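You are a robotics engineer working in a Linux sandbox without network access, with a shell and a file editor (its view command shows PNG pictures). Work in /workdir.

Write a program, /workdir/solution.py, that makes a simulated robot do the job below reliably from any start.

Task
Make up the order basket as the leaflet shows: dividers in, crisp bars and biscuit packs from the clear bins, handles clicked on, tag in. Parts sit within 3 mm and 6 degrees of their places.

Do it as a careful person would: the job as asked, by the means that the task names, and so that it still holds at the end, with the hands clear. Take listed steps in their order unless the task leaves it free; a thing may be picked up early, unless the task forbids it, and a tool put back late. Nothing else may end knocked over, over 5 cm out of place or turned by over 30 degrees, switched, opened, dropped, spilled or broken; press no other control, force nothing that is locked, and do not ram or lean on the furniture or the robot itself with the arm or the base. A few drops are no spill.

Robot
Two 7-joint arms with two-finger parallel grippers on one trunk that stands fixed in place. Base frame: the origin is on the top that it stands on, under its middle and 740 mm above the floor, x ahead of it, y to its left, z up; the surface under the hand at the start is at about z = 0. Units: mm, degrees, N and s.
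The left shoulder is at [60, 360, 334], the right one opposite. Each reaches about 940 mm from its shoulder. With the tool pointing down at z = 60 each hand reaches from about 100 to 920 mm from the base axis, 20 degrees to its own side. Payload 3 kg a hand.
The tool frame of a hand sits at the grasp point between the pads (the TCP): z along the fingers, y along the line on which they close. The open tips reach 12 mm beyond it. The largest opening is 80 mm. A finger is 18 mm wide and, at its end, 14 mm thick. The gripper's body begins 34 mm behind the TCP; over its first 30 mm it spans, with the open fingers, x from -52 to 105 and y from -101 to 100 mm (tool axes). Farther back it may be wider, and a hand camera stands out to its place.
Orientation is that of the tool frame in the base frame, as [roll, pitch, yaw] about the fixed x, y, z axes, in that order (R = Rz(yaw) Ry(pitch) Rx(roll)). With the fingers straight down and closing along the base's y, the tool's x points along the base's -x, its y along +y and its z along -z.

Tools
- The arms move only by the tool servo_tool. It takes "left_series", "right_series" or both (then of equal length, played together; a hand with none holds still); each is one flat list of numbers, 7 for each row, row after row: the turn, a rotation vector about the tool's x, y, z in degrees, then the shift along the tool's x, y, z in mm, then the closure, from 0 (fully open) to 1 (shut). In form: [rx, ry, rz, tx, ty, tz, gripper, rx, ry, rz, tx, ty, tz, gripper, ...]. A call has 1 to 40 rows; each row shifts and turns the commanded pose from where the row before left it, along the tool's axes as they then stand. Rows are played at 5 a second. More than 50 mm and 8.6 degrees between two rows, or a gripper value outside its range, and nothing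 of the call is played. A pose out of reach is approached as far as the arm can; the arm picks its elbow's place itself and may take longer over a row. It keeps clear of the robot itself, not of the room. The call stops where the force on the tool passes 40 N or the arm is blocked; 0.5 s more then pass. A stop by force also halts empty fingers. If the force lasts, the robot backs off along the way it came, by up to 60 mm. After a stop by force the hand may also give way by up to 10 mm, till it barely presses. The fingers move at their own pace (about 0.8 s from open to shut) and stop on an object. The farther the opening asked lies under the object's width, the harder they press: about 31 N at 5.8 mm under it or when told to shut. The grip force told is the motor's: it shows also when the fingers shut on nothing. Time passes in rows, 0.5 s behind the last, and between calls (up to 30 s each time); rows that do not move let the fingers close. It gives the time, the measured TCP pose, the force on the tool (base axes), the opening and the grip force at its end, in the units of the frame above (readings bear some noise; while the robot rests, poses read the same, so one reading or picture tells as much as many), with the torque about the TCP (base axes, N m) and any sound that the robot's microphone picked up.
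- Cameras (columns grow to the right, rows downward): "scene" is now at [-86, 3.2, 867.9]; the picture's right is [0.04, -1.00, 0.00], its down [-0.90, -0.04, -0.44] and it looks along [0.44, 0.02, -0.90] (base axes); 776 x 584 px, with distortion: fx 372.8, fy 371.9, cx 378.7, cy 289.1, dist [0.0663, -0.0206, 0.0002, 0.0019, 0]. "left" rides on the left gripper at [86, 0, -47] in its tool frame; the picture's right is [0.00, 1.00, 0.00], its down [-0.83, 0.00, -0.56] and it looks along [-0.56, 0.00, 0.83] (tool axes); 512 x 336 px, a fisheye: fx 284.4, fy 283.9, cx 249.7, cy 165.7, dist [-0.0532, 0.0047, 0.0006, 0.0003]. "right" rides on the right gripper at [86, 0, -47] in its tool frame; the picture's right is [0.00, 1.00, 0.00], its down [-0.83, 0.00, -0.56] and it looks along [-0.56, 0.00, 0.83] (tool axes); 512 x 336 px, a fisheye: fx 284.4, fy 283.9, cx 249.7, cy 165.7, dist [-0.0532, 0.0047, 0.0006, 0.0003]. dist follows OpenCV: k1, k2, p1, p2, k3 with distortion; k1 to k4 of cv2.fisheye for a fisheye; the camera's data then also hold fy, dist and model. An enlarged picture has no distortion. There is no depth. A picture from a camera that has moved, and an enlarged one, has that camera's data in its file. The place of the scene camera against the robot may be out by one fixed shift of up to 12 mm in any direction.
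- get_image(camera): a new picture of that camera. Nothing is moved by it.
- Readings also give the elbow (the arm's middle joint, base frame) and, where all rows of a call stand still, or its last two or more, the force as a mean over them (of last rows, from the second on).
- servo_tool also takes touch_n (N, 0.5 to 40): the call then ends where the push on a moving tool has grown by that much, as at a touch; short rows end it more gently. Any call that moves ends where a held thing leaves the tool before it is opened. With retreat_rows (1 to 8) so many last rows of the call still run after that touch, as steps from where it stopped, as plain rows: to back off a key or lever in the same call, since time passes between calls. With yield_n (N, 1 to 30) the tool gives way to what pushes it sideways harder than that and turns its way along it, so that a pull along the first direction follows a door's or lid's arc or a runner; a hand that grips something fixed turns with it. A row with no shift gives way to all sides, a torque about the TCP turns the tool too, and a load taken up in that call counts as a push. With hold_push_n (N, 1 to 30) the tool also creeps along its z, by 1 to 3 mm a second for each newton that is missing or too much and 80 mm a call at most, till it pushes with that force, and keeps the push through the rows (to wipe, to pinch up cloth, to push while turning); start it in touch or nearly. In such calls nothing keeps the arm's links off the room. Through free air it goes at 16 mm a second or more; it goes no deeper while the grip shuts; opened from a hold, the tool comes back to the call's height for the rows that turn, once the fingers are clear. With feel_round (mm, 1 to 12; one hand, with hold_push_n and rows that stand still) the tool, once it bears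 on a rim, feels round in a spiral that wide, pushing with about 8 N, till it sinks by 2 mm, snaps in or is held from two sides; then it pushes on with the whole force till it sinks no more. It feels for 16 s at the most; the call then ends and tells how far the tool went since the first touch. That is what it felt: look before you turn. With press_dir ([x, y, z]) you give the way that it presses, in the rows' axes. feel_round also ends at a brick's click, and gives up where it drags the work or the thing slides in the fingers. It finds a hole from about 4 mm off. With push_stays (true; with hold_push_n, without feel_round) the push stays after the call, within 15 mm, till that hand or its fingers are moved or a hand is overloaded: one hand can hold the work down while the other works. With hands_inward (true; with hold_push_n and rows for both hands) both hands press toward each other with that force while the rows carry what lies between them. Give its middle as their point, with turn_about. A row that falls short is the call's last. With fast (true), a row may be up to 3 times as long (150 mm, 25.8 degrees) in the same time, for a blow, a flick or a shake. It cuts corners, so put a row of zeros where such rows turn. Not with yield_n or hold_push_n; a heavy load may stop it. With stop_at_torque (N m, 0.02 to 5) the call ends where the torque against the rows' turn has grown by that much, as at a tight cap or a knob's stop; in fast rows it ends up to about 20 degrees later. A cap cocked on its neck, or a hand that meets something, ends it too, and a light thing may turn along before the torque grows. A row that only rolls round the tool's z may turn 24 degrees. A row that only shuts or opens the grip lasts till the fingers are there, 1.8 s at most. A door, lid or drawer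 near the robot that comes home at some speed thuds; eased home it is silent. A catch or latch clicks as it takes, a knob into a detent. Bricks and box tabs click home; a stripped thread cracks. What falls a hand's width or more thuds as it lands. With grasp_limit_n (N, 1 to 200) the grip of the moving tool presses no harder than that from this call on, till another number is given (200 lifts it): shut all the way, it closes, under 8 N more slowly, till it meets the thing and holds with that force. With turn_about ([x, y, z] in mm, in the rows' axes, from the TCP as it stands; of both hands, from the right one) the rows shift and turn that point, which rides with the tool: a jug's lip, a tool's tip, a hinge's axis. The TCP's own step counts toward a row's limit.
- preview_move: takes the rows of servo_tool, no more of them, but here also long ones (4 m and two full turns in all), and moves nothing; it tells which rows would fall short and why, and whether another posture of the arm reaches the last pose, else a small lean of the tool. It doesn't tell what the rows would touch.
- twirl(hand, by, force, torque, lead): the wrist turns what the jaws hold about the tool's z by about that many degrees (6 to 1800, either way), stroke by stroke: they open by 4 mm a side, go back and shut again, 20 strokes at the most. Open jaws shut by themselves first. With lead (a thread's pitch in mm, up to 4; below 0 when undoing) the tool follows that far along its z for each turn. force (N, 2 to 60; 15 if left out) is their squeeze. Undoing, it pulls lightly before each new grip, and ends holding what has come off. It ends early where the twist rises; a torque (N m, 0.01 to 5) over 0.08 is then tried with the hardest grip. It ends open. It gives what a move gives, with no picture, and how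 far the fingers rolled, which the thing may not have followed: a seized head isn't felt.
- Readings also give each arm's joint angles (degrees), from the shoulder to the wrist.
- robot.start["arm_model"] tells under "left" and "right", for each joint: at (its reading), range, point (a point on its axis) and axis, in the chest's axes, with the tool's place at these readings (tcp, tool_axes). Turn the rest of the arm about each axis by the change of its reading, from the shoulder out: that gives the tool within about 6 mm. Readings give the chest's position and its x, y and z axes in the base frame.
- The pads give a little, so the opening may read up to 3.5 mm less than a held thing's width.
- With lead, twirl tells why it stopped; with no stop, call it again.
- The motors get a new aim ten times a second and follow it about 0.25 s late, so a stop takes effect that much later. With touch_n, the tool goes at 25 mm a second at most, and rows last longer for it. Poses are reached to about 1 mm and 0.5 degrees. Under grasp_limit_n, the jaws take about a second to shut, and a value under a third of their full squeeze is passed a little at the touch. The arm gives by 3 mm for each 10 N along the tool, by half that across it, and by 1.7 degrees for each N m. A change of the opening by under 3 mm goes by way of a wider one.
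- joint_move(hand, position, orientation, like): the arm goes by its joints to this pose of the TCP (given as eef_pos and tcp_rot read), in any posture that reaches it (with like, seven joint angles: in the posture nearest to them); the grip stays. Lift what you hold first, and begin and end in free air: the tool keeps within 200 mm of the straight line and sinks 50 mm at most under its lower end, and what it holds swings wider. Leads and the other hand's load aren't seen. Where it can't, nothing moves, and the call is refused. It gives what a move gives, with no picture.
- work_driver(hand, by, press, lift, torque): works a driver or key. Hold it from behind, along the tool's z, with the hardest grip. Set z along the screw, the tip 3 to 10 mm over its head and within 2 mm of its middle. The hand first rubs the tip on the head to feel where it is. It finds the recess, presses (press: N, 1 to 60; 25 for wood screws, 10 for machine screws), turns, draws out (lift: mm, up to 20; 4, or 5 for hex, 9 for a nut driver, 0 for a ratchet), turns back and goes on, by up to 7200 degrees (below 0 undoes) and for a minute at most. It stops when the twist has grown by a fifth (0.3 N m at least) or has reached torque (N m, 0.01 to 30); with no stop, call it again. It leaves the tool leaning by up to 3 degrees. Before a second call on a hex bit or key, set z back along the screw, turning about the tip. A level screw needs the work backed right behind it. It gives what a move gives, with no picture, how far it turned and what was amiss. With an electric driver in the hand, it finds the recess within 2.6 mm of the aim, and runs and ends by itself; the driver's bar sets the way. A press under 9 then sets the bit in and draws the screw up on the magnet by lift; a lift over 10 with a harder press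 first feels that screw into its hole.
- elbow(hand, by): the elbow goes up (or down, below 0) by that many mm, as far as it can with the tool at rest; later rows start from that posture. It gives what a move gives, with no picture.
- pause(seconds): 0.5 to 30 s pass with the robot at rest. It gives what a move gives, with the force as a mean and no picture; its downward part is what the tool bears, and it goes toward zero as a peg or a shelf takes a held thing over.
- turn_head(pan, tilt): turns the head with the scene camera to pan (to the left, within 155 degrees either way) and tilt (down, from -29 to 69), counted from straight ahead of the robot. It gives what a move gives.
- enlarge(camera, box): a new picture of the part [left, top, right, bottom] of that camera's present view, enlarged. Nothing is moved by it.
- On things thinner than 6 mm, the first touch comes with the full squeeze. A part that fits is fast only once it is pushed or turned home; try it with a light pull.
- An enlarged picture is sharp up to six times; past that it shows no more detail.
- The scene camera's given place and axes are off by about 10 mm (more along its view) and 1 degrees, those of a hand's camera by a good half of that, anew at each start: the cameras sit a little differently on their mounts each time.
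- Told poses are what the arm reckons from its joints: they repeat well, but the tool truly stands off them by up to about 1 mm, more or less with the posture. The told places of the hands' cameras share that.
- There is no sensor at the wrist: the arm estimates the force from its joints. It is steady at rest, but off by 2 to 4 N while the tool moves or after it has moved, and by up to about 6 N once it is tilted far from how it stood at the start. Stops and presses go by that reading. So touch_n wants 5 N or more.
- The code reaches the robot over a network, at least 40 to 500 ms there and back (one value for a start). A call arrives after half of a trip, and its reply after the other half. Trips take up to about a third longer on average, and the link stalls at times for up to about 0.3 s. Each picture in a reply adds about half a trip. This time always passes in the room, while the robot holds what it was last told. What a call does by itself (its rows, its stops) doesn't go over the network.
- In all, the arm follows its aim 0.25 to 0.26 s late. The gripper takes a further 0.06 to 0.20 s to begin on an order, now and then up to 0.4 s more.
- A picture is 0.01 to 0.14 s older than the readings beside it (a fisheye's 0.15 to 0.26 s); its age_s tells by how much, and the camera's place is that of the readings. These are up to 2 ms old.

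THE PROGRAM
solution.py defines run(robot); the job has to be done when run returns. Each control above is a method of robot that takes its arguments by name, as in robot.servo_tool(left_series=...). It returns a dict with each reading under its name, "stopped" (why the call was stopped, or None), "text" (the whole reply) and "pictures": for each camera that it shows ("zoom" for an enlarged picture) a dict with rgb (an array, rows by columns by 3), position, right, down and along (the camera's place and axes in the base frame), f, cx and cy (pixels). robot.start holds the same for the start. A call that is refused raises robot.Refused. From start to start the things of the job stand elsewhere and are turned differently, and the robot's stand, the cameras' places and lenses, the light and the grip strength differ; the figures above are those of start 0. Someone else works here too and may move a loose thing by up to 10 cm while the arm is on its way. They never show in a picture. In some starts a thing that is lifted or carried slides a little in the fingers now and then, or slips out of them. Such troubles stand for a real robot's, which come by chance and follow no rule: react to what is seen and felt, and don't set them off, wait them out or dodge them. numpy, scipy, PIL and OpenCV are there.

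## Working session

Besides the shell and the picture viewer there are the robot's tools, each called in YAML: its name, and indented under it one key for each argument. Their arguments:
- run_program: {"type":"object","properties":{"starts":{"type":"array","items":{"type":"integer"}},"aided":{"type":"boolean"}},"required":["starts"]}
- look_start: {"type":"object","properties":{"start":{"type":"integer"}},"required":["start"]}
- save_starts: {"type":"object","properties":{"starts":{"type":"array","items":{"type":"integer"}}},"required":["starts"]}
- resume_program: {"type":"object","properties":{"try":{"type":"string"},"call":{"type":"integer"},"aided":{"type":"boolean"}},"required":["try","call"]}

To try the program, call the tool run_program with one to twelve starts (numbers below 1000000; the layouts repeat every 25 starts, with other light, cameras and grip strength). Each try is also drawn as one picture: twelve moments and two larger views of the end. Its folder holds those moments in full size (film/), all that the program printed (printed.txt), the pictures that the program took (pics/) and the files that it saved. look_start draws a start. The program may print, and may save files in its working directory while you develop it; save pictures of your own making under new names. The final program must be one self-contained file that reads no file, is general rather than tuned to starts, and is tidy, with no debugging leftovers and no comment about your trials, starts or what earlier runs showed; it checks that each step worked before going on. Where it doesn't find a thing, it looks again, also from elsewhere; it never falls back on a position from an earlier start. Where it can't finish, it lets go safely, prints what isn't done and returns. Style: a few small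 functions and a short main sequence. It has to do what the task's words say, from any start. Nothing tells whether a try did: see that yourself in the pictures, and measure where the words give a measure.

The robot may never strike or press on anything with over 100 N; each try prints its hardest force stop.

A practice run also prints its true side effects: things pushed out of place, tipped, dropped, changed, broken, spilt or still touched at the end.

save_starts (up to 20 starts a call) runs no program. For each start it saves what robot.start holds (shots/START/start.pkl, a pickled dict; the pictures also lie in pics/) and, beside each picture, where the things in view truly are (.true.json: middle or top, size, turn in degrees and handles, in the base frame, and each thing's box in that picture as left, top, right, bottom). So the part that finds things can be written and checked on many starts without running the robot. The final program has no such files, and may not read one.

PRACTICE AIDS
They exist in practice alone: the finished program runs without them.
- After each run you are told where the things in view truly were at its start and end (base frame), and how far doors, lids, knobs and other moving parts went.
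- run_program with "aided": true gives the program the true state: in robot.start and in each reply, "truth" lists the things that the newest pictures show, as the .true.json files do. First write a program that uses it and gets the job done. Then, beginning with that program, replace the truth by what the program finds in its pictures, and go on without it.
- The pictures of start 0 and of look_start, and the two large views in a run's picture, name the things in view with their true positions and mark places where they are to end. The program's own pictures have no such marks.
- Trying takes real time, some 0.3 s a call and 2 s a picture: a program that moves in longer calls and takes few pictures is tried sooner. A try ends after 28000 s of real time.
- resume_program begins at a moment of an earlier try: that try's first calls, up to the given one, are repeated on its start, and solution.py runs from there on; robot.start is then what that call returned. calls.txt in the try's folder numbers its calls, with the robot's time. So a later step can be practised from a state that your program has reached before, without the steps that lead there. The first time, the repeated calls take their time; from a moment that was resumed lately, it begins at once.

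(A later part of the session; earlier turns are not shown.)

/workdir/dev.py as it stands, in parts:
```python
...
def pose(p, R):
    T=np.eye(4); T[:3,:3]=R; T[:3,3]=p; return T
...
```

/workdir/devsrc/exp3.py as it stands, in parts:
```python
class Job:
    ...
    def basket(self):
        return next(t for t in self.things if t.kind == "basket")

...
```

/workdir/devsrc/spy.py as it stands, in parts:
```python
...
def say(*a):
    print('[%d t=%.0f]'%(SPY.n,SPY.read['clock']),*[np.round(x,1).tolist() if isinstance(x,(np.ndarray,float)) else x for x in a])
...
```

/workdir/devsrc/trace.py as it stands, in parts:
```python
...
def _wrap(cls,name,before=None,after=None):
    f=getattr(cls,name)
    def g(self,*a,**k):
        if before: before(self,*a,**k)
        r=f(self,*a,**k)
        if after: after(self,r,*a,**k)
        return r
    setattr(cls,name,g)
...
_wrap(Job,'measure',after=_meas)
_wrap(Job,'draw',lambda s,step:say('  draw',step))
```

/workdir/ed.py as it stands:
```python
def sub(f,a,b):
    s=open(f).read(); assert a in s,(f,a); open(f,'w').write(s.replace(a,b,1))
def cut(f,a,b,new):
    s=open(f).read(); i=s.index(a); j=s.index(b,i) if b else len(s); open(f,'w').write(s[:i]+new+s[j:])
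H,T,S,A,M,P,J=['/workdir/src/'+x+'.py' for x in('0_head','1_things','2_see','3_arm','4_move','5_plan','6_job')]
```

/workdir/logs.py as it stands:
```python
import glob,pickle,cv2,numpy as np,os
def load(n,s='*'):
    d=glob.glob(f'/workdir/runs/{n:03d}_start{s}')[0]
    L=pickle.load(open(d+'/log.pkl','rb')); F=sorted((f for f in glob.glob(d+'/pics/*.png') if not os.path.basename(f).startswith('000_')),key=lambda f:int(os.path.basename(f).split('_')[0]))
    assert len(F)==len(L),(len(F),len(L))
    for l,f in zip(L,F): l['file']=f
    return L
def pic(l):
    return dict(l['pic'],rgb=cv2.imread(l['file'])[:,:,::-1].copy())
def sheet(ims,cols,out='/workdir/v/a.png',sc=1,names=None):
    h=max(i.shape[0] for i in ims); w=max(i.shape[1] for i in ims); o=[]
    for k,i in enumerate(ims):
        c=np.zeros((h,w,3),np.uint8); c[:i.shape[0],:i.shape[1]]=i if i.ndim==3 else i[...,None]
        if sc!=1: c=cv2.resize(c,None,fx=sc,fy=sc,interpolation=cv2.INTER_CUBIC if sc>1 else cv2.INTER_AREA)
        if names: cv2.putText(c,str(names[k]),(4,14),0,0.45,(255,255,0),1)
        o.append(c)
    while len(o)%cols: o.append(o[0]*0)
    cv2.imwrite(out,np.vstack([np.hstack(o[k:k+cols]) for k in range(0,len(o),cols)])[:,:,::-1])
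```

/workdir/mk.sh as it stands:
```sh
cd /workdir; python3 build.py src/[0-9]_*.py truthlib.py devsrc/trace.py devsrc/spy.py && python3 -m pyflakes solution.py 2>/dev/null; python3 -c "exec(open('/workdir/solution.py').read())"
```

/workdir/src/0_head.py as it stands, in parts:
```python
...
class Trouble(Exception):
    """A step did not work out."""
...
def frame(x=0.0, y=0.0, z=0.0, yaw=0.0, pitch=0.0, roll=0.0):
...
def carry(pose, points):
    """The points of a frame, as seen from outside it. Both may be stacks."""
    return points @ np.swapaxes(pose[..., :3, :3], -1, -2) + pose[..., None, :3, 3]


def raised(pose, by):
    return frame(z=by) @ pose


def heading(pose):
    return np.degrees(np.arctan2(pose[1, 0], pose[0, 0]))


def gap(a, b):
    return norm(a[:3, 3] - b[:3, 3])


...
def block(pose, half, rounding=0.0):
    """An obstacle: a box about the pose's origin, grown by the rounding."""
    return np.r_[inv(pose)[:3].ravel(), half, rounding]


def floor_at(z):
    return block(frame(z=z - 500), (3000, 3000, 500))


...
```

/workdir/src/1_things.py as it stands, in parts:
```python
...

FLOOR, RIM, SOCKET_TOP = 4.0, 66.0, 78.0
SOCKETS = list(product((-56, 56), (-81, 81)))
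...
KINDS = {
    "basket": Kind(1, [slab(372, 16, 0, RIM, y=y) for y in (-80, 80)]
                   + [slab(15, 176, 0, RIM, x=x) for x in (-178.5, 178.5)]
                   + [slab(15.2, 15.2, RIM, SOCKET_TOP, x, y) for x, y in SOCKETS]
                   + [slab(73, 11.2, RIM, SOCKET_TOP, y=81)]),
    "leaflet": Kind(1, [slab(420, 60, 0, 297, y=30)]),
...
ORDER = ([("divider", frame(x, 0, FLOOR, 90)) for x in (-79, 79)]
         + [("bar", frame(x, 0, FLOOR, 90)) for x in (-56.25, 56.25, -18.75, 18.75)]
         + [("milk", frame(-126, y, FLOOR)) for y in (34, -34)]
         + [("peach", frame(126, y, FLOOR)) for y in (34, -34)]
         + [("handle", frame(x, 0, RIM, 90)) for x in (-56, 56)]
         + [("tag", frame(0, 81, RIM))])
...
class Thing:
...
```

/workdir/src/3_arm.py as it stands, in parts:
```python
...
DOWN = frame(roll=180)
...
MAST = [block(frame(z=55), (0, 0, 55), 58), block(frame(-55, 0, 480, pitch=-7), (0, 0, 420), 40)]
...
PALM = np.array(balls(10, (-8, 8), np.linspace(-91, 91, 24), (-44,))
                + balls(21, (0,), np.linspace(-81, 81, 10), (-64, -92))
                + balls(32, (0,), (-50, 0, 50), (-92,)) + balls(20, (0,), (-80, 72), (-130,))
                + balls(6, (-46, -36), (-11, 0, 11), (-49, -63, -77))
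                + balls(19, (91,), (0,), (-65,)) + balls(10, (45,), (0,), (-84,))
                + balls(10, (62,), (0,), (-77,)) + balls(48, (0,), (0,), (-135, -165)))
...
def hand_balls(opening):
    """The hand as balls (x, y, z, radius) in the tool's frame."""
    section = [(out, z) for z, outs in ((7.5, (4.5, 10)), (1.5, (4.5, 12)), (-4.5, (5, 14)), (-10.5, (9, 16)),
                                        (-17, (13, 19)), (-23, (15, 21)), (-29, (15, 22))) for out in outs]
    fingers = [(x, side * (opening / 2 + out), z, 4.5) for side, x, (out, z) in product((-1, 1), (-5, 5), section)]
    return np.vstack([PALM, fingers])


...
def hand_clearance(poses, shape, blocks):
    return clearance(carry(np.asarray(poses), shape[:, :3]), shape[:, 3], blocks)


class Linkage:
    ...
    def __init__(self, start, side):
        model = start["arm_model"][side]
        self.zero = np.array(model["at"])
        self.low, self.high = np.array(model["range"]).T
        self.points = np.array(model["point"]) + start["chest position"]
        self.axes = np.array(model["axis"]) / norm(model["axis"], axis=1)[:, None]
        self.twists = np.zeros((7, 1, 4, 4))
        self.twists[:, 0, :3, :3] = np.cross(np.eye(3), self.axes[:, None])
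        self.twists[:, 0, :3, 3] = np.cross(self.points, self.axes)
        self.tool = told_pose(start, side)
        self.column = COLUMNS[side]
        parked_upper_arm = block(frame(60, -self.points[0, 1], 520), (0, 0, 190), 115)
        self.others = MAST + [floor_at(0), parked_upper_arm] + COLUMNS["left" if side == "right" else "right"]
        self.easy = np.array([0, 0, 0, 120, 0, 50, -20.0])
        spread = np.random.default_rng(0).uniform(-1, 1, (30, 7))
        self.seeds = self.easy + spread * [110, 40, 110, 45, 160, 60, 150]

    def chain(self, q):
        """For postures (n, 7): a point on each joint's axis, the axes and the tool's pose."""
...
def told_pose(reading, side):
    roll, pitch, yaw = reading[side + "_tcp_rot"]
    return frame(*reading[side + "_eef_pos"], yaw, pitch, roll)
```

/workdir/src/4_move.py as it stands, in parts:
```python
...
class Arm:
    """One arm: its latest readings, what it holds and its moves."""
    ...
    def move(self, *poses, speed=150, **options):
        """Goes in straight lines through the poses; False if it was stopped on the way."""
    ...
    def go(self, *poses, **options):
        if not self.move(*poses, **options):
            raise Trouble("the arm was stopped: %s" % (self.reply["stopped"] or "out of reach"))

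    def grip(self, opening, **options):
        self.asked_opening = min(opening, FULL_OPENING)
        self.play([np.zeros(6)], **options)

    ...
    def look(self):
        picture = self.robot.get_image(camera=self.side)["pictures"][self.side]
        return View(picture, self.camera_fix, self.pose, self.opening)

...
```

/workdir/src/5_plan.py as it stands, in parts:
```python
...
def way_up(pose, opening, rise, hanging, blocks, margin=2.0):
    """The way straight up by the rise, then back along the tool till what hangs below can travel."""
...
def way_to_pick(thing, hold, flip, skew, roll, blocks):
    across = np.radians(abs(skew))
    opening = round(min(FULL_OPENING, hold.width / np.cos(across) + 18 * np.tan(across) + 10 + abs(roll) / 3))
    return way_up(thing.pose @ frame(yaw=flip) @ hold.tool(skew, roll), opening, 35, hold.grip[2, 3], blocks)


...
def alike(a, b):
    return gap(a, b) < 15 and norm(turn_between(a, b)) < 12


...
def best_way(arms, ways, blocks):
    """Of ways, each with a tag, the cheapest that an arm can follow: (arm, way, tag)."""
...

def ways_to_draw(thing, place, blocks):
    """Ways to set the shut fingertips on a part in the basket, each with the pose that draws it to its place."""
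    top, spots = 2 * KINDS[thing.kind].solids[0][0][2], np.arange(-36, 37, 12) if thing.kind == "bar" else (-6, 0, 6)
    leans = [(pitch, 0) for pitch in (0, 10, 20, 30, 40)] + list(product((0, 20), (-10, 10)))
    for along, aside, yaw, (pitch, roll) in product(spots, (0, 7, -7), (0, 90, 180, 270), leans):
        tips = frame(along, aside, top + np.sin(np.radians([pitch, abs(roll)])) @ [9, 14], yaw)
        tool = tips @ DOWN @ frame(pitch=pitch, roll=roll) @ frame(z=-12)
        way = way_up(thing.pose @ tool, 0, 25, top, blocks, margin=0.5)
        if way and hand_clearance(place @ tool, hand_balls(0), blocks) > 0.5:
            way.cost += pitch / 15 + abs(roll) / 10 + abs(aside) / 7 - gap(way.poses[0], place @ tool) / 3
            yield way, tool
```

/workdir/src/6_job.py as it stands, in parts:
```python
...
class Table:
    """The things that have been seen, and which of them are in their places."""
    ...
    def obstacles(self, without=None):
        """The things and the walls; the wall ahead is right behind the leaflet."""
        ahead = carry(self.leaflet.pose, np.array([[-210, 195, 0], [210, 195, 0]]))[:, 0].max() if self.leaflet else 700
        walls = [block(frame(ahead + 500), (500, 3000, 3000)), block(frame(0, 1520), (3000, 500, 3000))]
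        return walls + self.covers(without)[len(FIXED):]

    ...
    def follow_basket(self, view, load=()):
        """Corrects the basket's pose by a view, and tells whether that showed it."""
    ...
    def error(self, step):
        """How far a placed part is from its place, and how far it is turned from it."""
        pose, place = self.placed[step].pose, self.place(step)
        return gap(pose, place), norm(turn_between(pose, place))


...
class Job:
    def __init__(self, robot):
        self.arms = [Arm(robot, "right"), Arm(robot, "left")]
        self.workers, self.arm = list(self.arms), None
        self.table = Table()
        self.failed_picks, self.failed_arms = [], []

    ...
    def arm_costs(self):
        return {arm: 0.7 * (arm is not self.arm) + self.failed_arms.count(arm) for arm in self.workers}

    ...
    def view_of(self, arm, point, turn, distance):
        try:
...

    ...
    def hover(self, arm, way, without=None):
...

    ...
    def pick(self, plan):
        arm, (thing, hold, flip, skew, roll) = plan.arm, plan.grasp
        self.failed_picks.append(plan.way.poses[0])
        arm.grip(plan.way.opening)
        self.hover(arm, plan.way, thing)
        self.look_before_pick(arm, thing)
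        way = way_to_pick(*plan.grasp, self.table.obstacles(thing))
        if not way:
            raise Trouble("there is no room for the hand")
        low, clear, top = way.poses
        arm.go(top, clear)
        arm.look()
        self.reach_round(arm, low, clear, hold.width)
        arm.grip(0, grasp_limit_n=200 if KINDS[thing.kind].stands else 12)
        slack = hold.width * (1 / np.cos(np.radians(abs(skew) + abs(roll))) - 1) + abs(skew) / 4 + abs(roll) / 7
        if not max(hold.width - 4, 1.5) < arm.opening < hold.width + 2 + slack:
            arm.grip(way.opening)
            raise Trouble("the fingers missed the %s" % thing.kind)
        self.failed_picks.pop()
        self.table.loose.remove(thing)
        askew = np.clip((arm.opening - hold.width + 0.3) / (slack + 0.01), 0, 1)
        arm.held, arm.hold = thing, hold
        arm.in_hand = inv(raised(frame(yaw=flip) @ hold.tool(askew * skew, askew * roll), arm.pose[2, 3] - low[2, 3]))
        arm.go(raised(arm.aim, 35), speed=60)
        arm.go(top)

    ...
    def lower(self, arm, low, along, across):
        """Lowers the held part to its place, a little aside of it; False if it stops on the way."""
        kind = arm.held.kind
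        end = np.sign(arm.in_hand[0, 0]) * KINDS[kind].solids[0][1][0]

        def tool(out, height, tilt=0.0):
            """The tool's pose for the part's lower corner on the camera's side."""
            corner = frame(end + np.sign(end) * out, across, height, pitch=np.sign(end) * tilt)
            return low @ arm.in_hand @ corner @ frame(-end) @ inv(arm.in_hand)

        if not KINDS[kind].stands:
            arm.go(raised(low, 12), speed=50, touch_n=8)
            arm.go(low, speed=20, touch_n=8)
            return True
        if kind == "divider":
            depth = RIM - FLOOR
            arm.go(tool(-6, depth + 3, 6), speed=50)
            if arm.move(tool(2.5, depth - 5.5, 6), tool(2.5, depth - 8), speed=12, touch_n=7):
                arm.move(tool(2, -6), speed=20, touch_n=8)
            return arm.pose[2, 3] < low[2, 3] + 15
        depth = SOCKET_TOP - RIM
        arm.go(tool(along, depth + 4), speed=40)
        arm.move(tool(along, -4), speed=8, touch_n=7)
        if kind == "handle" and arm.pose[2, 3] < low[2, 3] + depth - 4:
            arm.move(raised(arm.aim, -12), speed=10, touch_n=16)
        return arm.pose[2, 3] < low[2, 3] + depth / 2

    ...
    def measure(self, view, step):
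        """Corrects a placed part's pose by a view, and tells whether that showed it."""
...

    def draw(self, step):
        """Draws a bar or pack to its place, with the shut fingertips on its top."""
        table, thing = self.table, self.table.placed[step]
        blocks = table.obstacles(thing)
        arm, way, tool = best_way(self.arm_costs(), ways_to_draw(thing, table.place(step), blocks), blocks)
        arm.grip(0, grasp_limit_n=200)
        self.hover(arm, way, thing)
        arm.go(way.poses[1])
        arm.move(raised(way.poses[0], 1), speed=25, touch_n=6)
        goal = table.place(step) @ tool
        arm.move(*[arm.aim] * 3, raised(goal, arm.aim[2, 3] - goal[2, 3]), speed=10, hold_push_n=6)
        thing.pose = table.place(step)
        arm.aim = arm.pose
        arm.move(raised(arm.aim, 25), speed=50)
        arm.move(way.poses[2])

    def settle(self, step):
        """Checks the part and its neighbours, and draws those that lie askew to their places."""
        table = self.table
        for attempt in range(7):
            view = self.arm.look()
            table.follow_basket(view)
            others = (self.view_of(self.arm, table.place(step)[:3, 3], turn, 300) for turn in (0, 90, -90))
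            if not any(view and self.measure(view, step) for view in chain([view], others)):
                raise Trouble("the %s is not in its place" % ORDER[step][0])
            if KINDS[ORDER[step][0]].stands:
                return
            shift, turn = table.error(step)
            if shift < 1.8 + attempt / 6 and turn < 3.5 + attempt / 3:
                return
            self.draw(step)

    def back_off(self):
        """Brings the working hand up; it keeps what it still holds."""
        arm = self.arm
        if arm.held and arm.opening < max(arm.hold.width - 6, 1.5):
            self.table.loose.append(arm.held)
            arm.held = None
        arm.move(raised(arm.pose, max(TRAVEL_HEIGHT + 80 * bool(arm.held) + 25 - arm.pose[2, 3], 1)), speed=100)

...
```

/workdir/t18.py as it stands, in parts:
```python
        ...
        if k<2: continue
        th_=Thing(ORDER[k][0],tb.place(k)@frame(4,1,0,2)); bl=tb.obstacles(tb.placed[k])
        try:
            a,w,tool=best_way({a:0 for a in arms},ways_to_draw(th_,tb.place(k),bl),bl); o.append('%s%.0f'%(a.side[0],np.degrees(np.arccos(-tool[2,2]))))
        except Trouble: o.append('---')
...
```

```bash
cd /workdir && cat > t25.py <<'EOF'
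from vlib import *
import types
L=load(19,103); st=pickle.load(open('shots/3/start.pkl','rb')); arm=Arm(types.SimpleNamespace(start=st),'right')
for l in L:
    if l['n'] in (144,154,164,174,226,235,244,253,285,294,303,399,408,417,426,458):
        B=l['extra']['things'][0][1]; tool=told_pose(l['read'],'right'); e=inv(B)@tool
        print(l['n'],'z axis',e[:3,2],'x axis',e[:3,0],'force',l['read']['right_wrist_force'],np.round(l['read']['right_joint angles']))
EOF
python3 t25.py; sed -n 134,175p runs/019_start103/calls.txt | awk '{printf "%s:%s%s ",$1,$2,substr($4,1,1)}'
```

```text
144 z axis [-0.18  0.   -0.98] x axis [ 0.04 -1.   -0.01] force [-0.7, 0.9, -2.5] [-15. -40.  13. 171.  24.  52. -23.]
154 z axis [-0.17  0.   -0.98] x axis [-0. -1. -0.] force [-0.3, 0.7, -2.7] [-15. -40.  14. 171.  24.  51. -21.]
164 z axis [-0.17  0.   -0.98] x axis [ 0.01 -1.   -0.  ] force [-0.3, 0.3, -1.9] [-14. -39.  12. 170.  23.  51. -21.]
174 z axis [-0.   -0.18 -0.98] x axis [-0.   -0.98  0.18] force [-2.9, -0.4, -3.1] [ 70. -56. -66. 156. -47.  75.  43.]
226 z axis [ 0.18  0.   -0.98] x axis [ 0.02 -1.    0.  ] force [-1.7, -1.6, -2.6] [ 33. -49. -42. 169. -47.  62.  28.]
235 z axis [ 0.18  0.   -0.98] x axis [ 0.02 -1.    0.  ] force [0.5, -1.9, -2.0] [ 33. -47. -41. 169. -46.  61.  28.]
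244 z axis [ 0.17  0.   -0.98] x axis [-0. -1. -0.] force [-1.0, -1.0, -2.5] [ 34. -48. -42. 169. -47.  61.  29.]
253 z axis [ 0.   -0.18 -0.98] x axis [ 0.01 -0.98  0.18] force [-0.9, -0.9, -2.0] [ 40. -37. -52. 156. -33.  64.  14.]
285 z axis [-0.01 -0.16 -0.99] x axis [-0.03 -0.99  0.17] force [-1.1, 0.3, -2.3] [ 67. -65. -68. 156. -53.  82.  44.]
294 z axis [-0.   -0.18 -0.98] x axis [-0.   -0.98  0.18] force [-1.3, 0.6, -2.4] [ 66. -59. -66. 156. -49.  78.  40.]
303 z axis [-0.   -0.17 -0.99] x axis [ 0.02 -0.99  0.17] force [-1.8, -0.6, -3.8] [ 62. -53. -63. 157. -45.  74.  35.]
399 z axis [ 0.35  0.01 -0.94] x axis [0.94 0.03 0.35] force [-0.2, -0.4, -1.2] [ 83. -40. -39. 163. -38.  73. -19.]
408 z axis [ 0.35 -0.   -0.94] x axis [ 0.94 -0.02  0.35] force [-0.8, -0.4, -2.3] [ 88. -43. -44. 162. -40.  76. -14.]
417 z axis [ 0.34 -0.   -0.94] x axis [ 0.94 -0.    0.34] force [-0.6, -1.5, -1.6] [ 86. -41. -42. 162. -39.  74. -16.]
426 z axis [ 0.34 -0.01 -0.94] x axis [ 0.94 -0.02  0.34] force [-0.2, -0.6, -3.1] [ 87. -40. -43. 162. -39.  74. -15.]
458 z axis [ 0. -0. -1.] x axis [1.   0.06 0.  ] force [-0.8, -0.8, -2.2] [  -8.  -36.  -21.  168.  -17.   48. -108.]
134:343.2g 135:346.3s 136:348.6j 137:351.0j 138:353.2j 139:357.2s 140:359.1s 141:362.0s 142:363.8s 143:366.0s 144:366.5g 145:369.3s 146:371.6j 147:373.9j 148:376.3j 149:380.2s 150:382.2s 151:384.3s 152:385.9s 153:388.1s 154:388.6g 155:391.4s 156:393.6j 157:395.9j 158:398.3j 159:402.2s 160:404.2s 161:406.3s 162:407.9s 163:410.0s 164:410.5g 165:413.4s 166:415.7j 167:418.2j 168:420.6j 169:422.8s 170:424.8s 171:426.8s 172:428.5s 173:430.7s 174:431.2g 175:439.3s 
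```

```bash
cd /workdir && cat > t25.py <<'EOF'
from vlib import *
L=load(19,103); prev=None
for l in L:
    if l['n'] in (144,154,174,226,244,253,285,294,303,333,342,399,408,417,426,458):
        T=Table(); th=[Thing(k,p) for k,p in l['extra']['things']]; T.basket=th[0]; T.leaflet=th[1]; T.placed={k:Thing(ORDER[k][0],p) for k,p in l['extra']['placed'].items()}
        me=T.placed[max(T.placed)]; top=l['extra']['aim']; z=top[:3,2]; H=32+2*(me.kind!='bar')
        tipz=H+12*-z[2]+abs(z@top[:3,0]*0)+9*abs(top[2,0])+14*abs(top[2,1]); clear=top@frame(z=(top[2,3]-tipz-25)/-z[2]); low=raised(clear,-25)
        hb=hand_balls(0); d=[hand_clearance(low,b[None],T.obstacles(me)) for b in hb]; i=np.argmin(d)
        print(l['n'],me.kind,'tcp',(inv(T.basket.pose)@low)[:3,3].round(0),'ball',hb[i].round(0),round(float(d[i]),1),carry(inv(T.basket.pose)@low,hb[i:i+1,:3])[0].round(0))
EOF
python3 t25.py
```

```text
144 bar tcp [-51.  34.  46.] ball [  8.  36. -44.  10.] 5.5 [-78.  25.  96.]
154 bar tcp [-51.  35.  46.] ball [  8.  36. -44.  10.] 6.5 [-78.  27.  96.]
174 bar tcp [-52.  37.  45.] ball [ -5.  19. -17.   4.] 1.2 [-71.  46.  61.]
226 bar tcp [53. 33. 46.] ball [  8. -28. -44.  10.] 5.4 [72. 25. 94.]
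244 bar tcp [50. 37. 46.] ball [ -5. -19. -17.   4.] 7.3 [66. 42. 66.]
253 bar tcp [52. 39. 45.] ball [ -5. -19. -17.   4.] 1.4 [71. 47. 61.]
285 bar tcp [-18.  31.  45.] ball [-46. -11. -49.   6.] 1.7 [-5. 85. 86.]
294 bar tcp [-18.  33.  45.] ball [-46.  11. -49.   6.] 1.7 [-29.  87.  86.]
303 bar tcp [-18.  34.  45.] ball [-46.  11. -49.   6.] 1.7 [-30.  88.  86.]
333 bar tcp [18. 44. 45.] ball [-36.  11. -49.   6.] 3.5 [ 6. 88. 87.]
342 bar tcp [17. 40. 45.] ball [-36. -11. -49.   6.] 3.4 [28. 84. 87.]
399 milk tcp [-128.  -34.   48.] ball [-46.  11. -49.   6.] 6.8 [-188.  -46.   79.]
408 milk tcp [-129.  -34.   48.] ball [-46. -11. -49.   6.] 6.9 [-188.  -21.   79.]
417 milk tcp [-132.  -33.   48.] ball [-46. -11. -49.   6.] 7.8 [-192.  -22.   79.]
426 milk tcp [-134.  -33.   48.] ball [-46. -11. -49.   6.] 8.8 [-194.  -20.   79.]
458 peach tcp [120.  22.  46.] ball [-46.  11. -49.   6.] 8.4 [75.  8. 95.]
```

```bash
cd /workdir && python3 - <<'EOF'
from ed import *
cut(P,'def ways_to_draw',None,'''def ways_to_draw(thing, place, blocks, shunned):
    """Ways to set the shut fingertips on a part in the basket, each with the tool's pose on the part."""
    top = 2 * KINDS[thing.kind].solids[0][0][2]
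    spots = product((0, 17, -17, 34, -34) if thing.kind == "bar" else (0, 7, -7), (0, 4, -4, 8, -8))
    for (along, aside), yaw, pitch in product(spots, range(0, 360, 30), (0, 10, 20, 30, 40)):
        tool = frame(along, aside, top, yaw) @ DOWN @ frame(pitch=pitch) @ frame(9 * bool(pitch), 0, -12)
        rooms = hand_clearance([thing.pose @ tool, place @ tool], hand_balls(0), blocks)
        way = rooms.min() > 1 and way_up(thing.pose @ tool, 0, 25, top, blocks, margin=1)
        if way:
            way.cost += (pitch / 15 + abs(aside) / 8 + max(0, 7 - rooms[1]) / 5 - gap(way.poses[0], place @ tool) / 3
                         + 2 * sum(alike(way.poses[0], pose) for pose in shunned))
            yield way, tool
''')
sub(P,'''    return way_up(thing.pose @ frame(yaw=flip) @ hold.tool(skew, roll), opening, 35, hold.grip[2, 3], blocks)
''','''    low = thing.pose @ frame(yaw=flip) @ hold.tool(skew, roll)
    way = way_up(low, opening, 35, hold.grip[2, 3], blocks)
    if way and hand_clearance(low, PALM, [floor_at(BIN_WALL)]) < 2:
        way.cost += 4
    return way
''')
sub(T,'FLOOR, RIM, SOCKET_TOP = 4.0, 66.0, 78.0','FLOOR, RIM, SOCKET_TOP, BIN_WALL = 4.0, 66.0, 78.0, 36.0')
cut(A,'''        parked_upper_arm =''','''        self.easy''','''        other_y = -self.points[0, 1]
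        self.others = MAST + [floor_at(0), block(frame(60, other_y, 520), (0, 0, 190), 115),
                              block(frame(60, other_y, 200), (0, 0, 140), 160)]
''')
sub(J,'''        arm.go(top, clear)
        arm.look()
''','''        arm.go(top, clear)
''')
sub(J,'''            arm.go(raised(low, 12), speed=50, touch_n=8)
            arm.go(low, speed=20, touch_n=8)
            return True
''','''            if not arm.move(low, speed=25, touch_n=7):
                arm.move(raised(arm.pose, 2))
            return arm.pose[2, 3] < low[2, 3] + 12
''')
cut(J,'    def draw(self','    def settle','''    def draw(self, step):
        """Draws a bar or pack to its place, with the shut fingertips on its top."""
        table, thing = self.table, self.table.placed[step]
        blocks, place = table.obstacles(thing), table.place(step)
        arm, way, tool = best_way(self.arm_costs(), ways_to_draw(thing, place, blocks, self.shunned), blocks)
        low, clear, top = way.poses
        arm.grip(0, grasp_limit_n=200)
        self.hover(arm, way, thing)
        arm.go(clear)
        arm.move(raised(low, -6), speed=15, touch_n=6)
        lag = (place - thing.pose)[:2, 3] * 0.8 / max(gap(place, thing.pose), 2)
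        goal = frame(*lag, arm.pose[2, 3] - 1.5 - (place @ tool)[2, 3]) @ place @ tool
        arm.move(raised(arm.pose, -1.5), goal, speed=10, touch_n=18)
        thing.pose = place
        arm.move(raised(arm.pose, 25), speed=50)
        arm.move(top)
        return low

''')
cut(J,'    def settle','    def back_off','''    def settle(self, step):
        """Checks a part, and draws a bar or pack that lies askew to its place."""
        table, before, drawn_at = self.table, np.inf, None
        for attempt in range(7):
            view = self.arm.look()
            table.follow_basket(view)
            others = (self.view_of(self.arm, table.place(step)[:3, 3], turn, 300) for turn in (0, 90, -90))
            if not any(view and self.measure(view, step) for view in chain([view], others)):
                raise Trouble("the %s is not in its place" % ORDER[step][0])
            if KINDS[ORDER[step][0]].stands:
                return
            shift, turn = table.error(step)
            if shift < 1.8 + attempt / 6 and turn < 3.5 + attempt / 3:
                return
            if shift + turn / 2 > 0.6 * before:
                self.shunned.append(drawn_at)
            before, drawn_at = shift + turn / 2, self.draw(step)

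''')
s=open(J).read().replace('self.failed_picks','self.shunned'); open(J,'w').write(s)
f='devsrc/trace.py'
sub(f,"_wrap(Job,'draw',lambda s,step:say('  draw',step))","""def _drawn(s,low,step):
    e=inv(s.table.basket.pose)@low; say('  drawn',s.arm.side[0],e[:2,3].round(),'yaw %.0f lean %.0f'%(heading(e),np.degrees(np.arccos(min(1,-e[2,2])))),'dz %.1f'%(s.arm.touch[2,3]-low[2,3]))
_wrap(Job,'draw',after=_drawn)
def _moved(s,r,*a,**k):
    if k.get('touch_n')==6: s.touch=s.pose
_wrap(Arm,'move',after=_moved)""")
EOF
sed -i 's/ways_to_draw(th_,tb.place(k),bl)/ways_to_draw(th_,tb.place(k),bl,[])/; s/frame(4,1,0,2))/frame(4,{2:5,3:-5}.get(k,1),0,1))/' t18.py; python3 t18.py; sh mk.sh
```

```text
0 [317.  69.] 2 r0 l0 r0 l0 r0 r0 r0 r0 7s
2 [ 320. -208.] 2 l0 l0 l0 l0 l0 l0 l0 l0 6s
3 [ 322. -380.] 1 r0 r0 r10 r20 r10 r20 r0 r20 26s
11 [ 323. -288.] 2 l0 l0 l0 l0 l0 l0 r20 r20 16s
13 [ 269. -394.] 1 --- r10 r30 r30 r10 r20 r20 r20 29s
15 [ 270. -545.] 1 r30 r0 r10 r20 r20 --- r0 r0 17s
16 [ 279. -339.] 1 --- r10 r30 r30 r10 r20 r20 r20 29s
17 [ 325. -373.] 1 r0 r0 r10 r20 r0 r20 r0 r20 24s
18 [ 354. -392.] 1 r0 r0 r20 r20 r0 r20 r0 r10 15s
19 [ 352. -506.] 1 r0 r0 r10 r20 r0 r20 r0 r0 12s
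21 [ 326. -478.] 1 r0 r0 r10 r20 r10 r20 r0 r0 19s
23 [ 325. -295.] 1 r0 r0 r20 r10 r0 r10 r10 r20 15s
```

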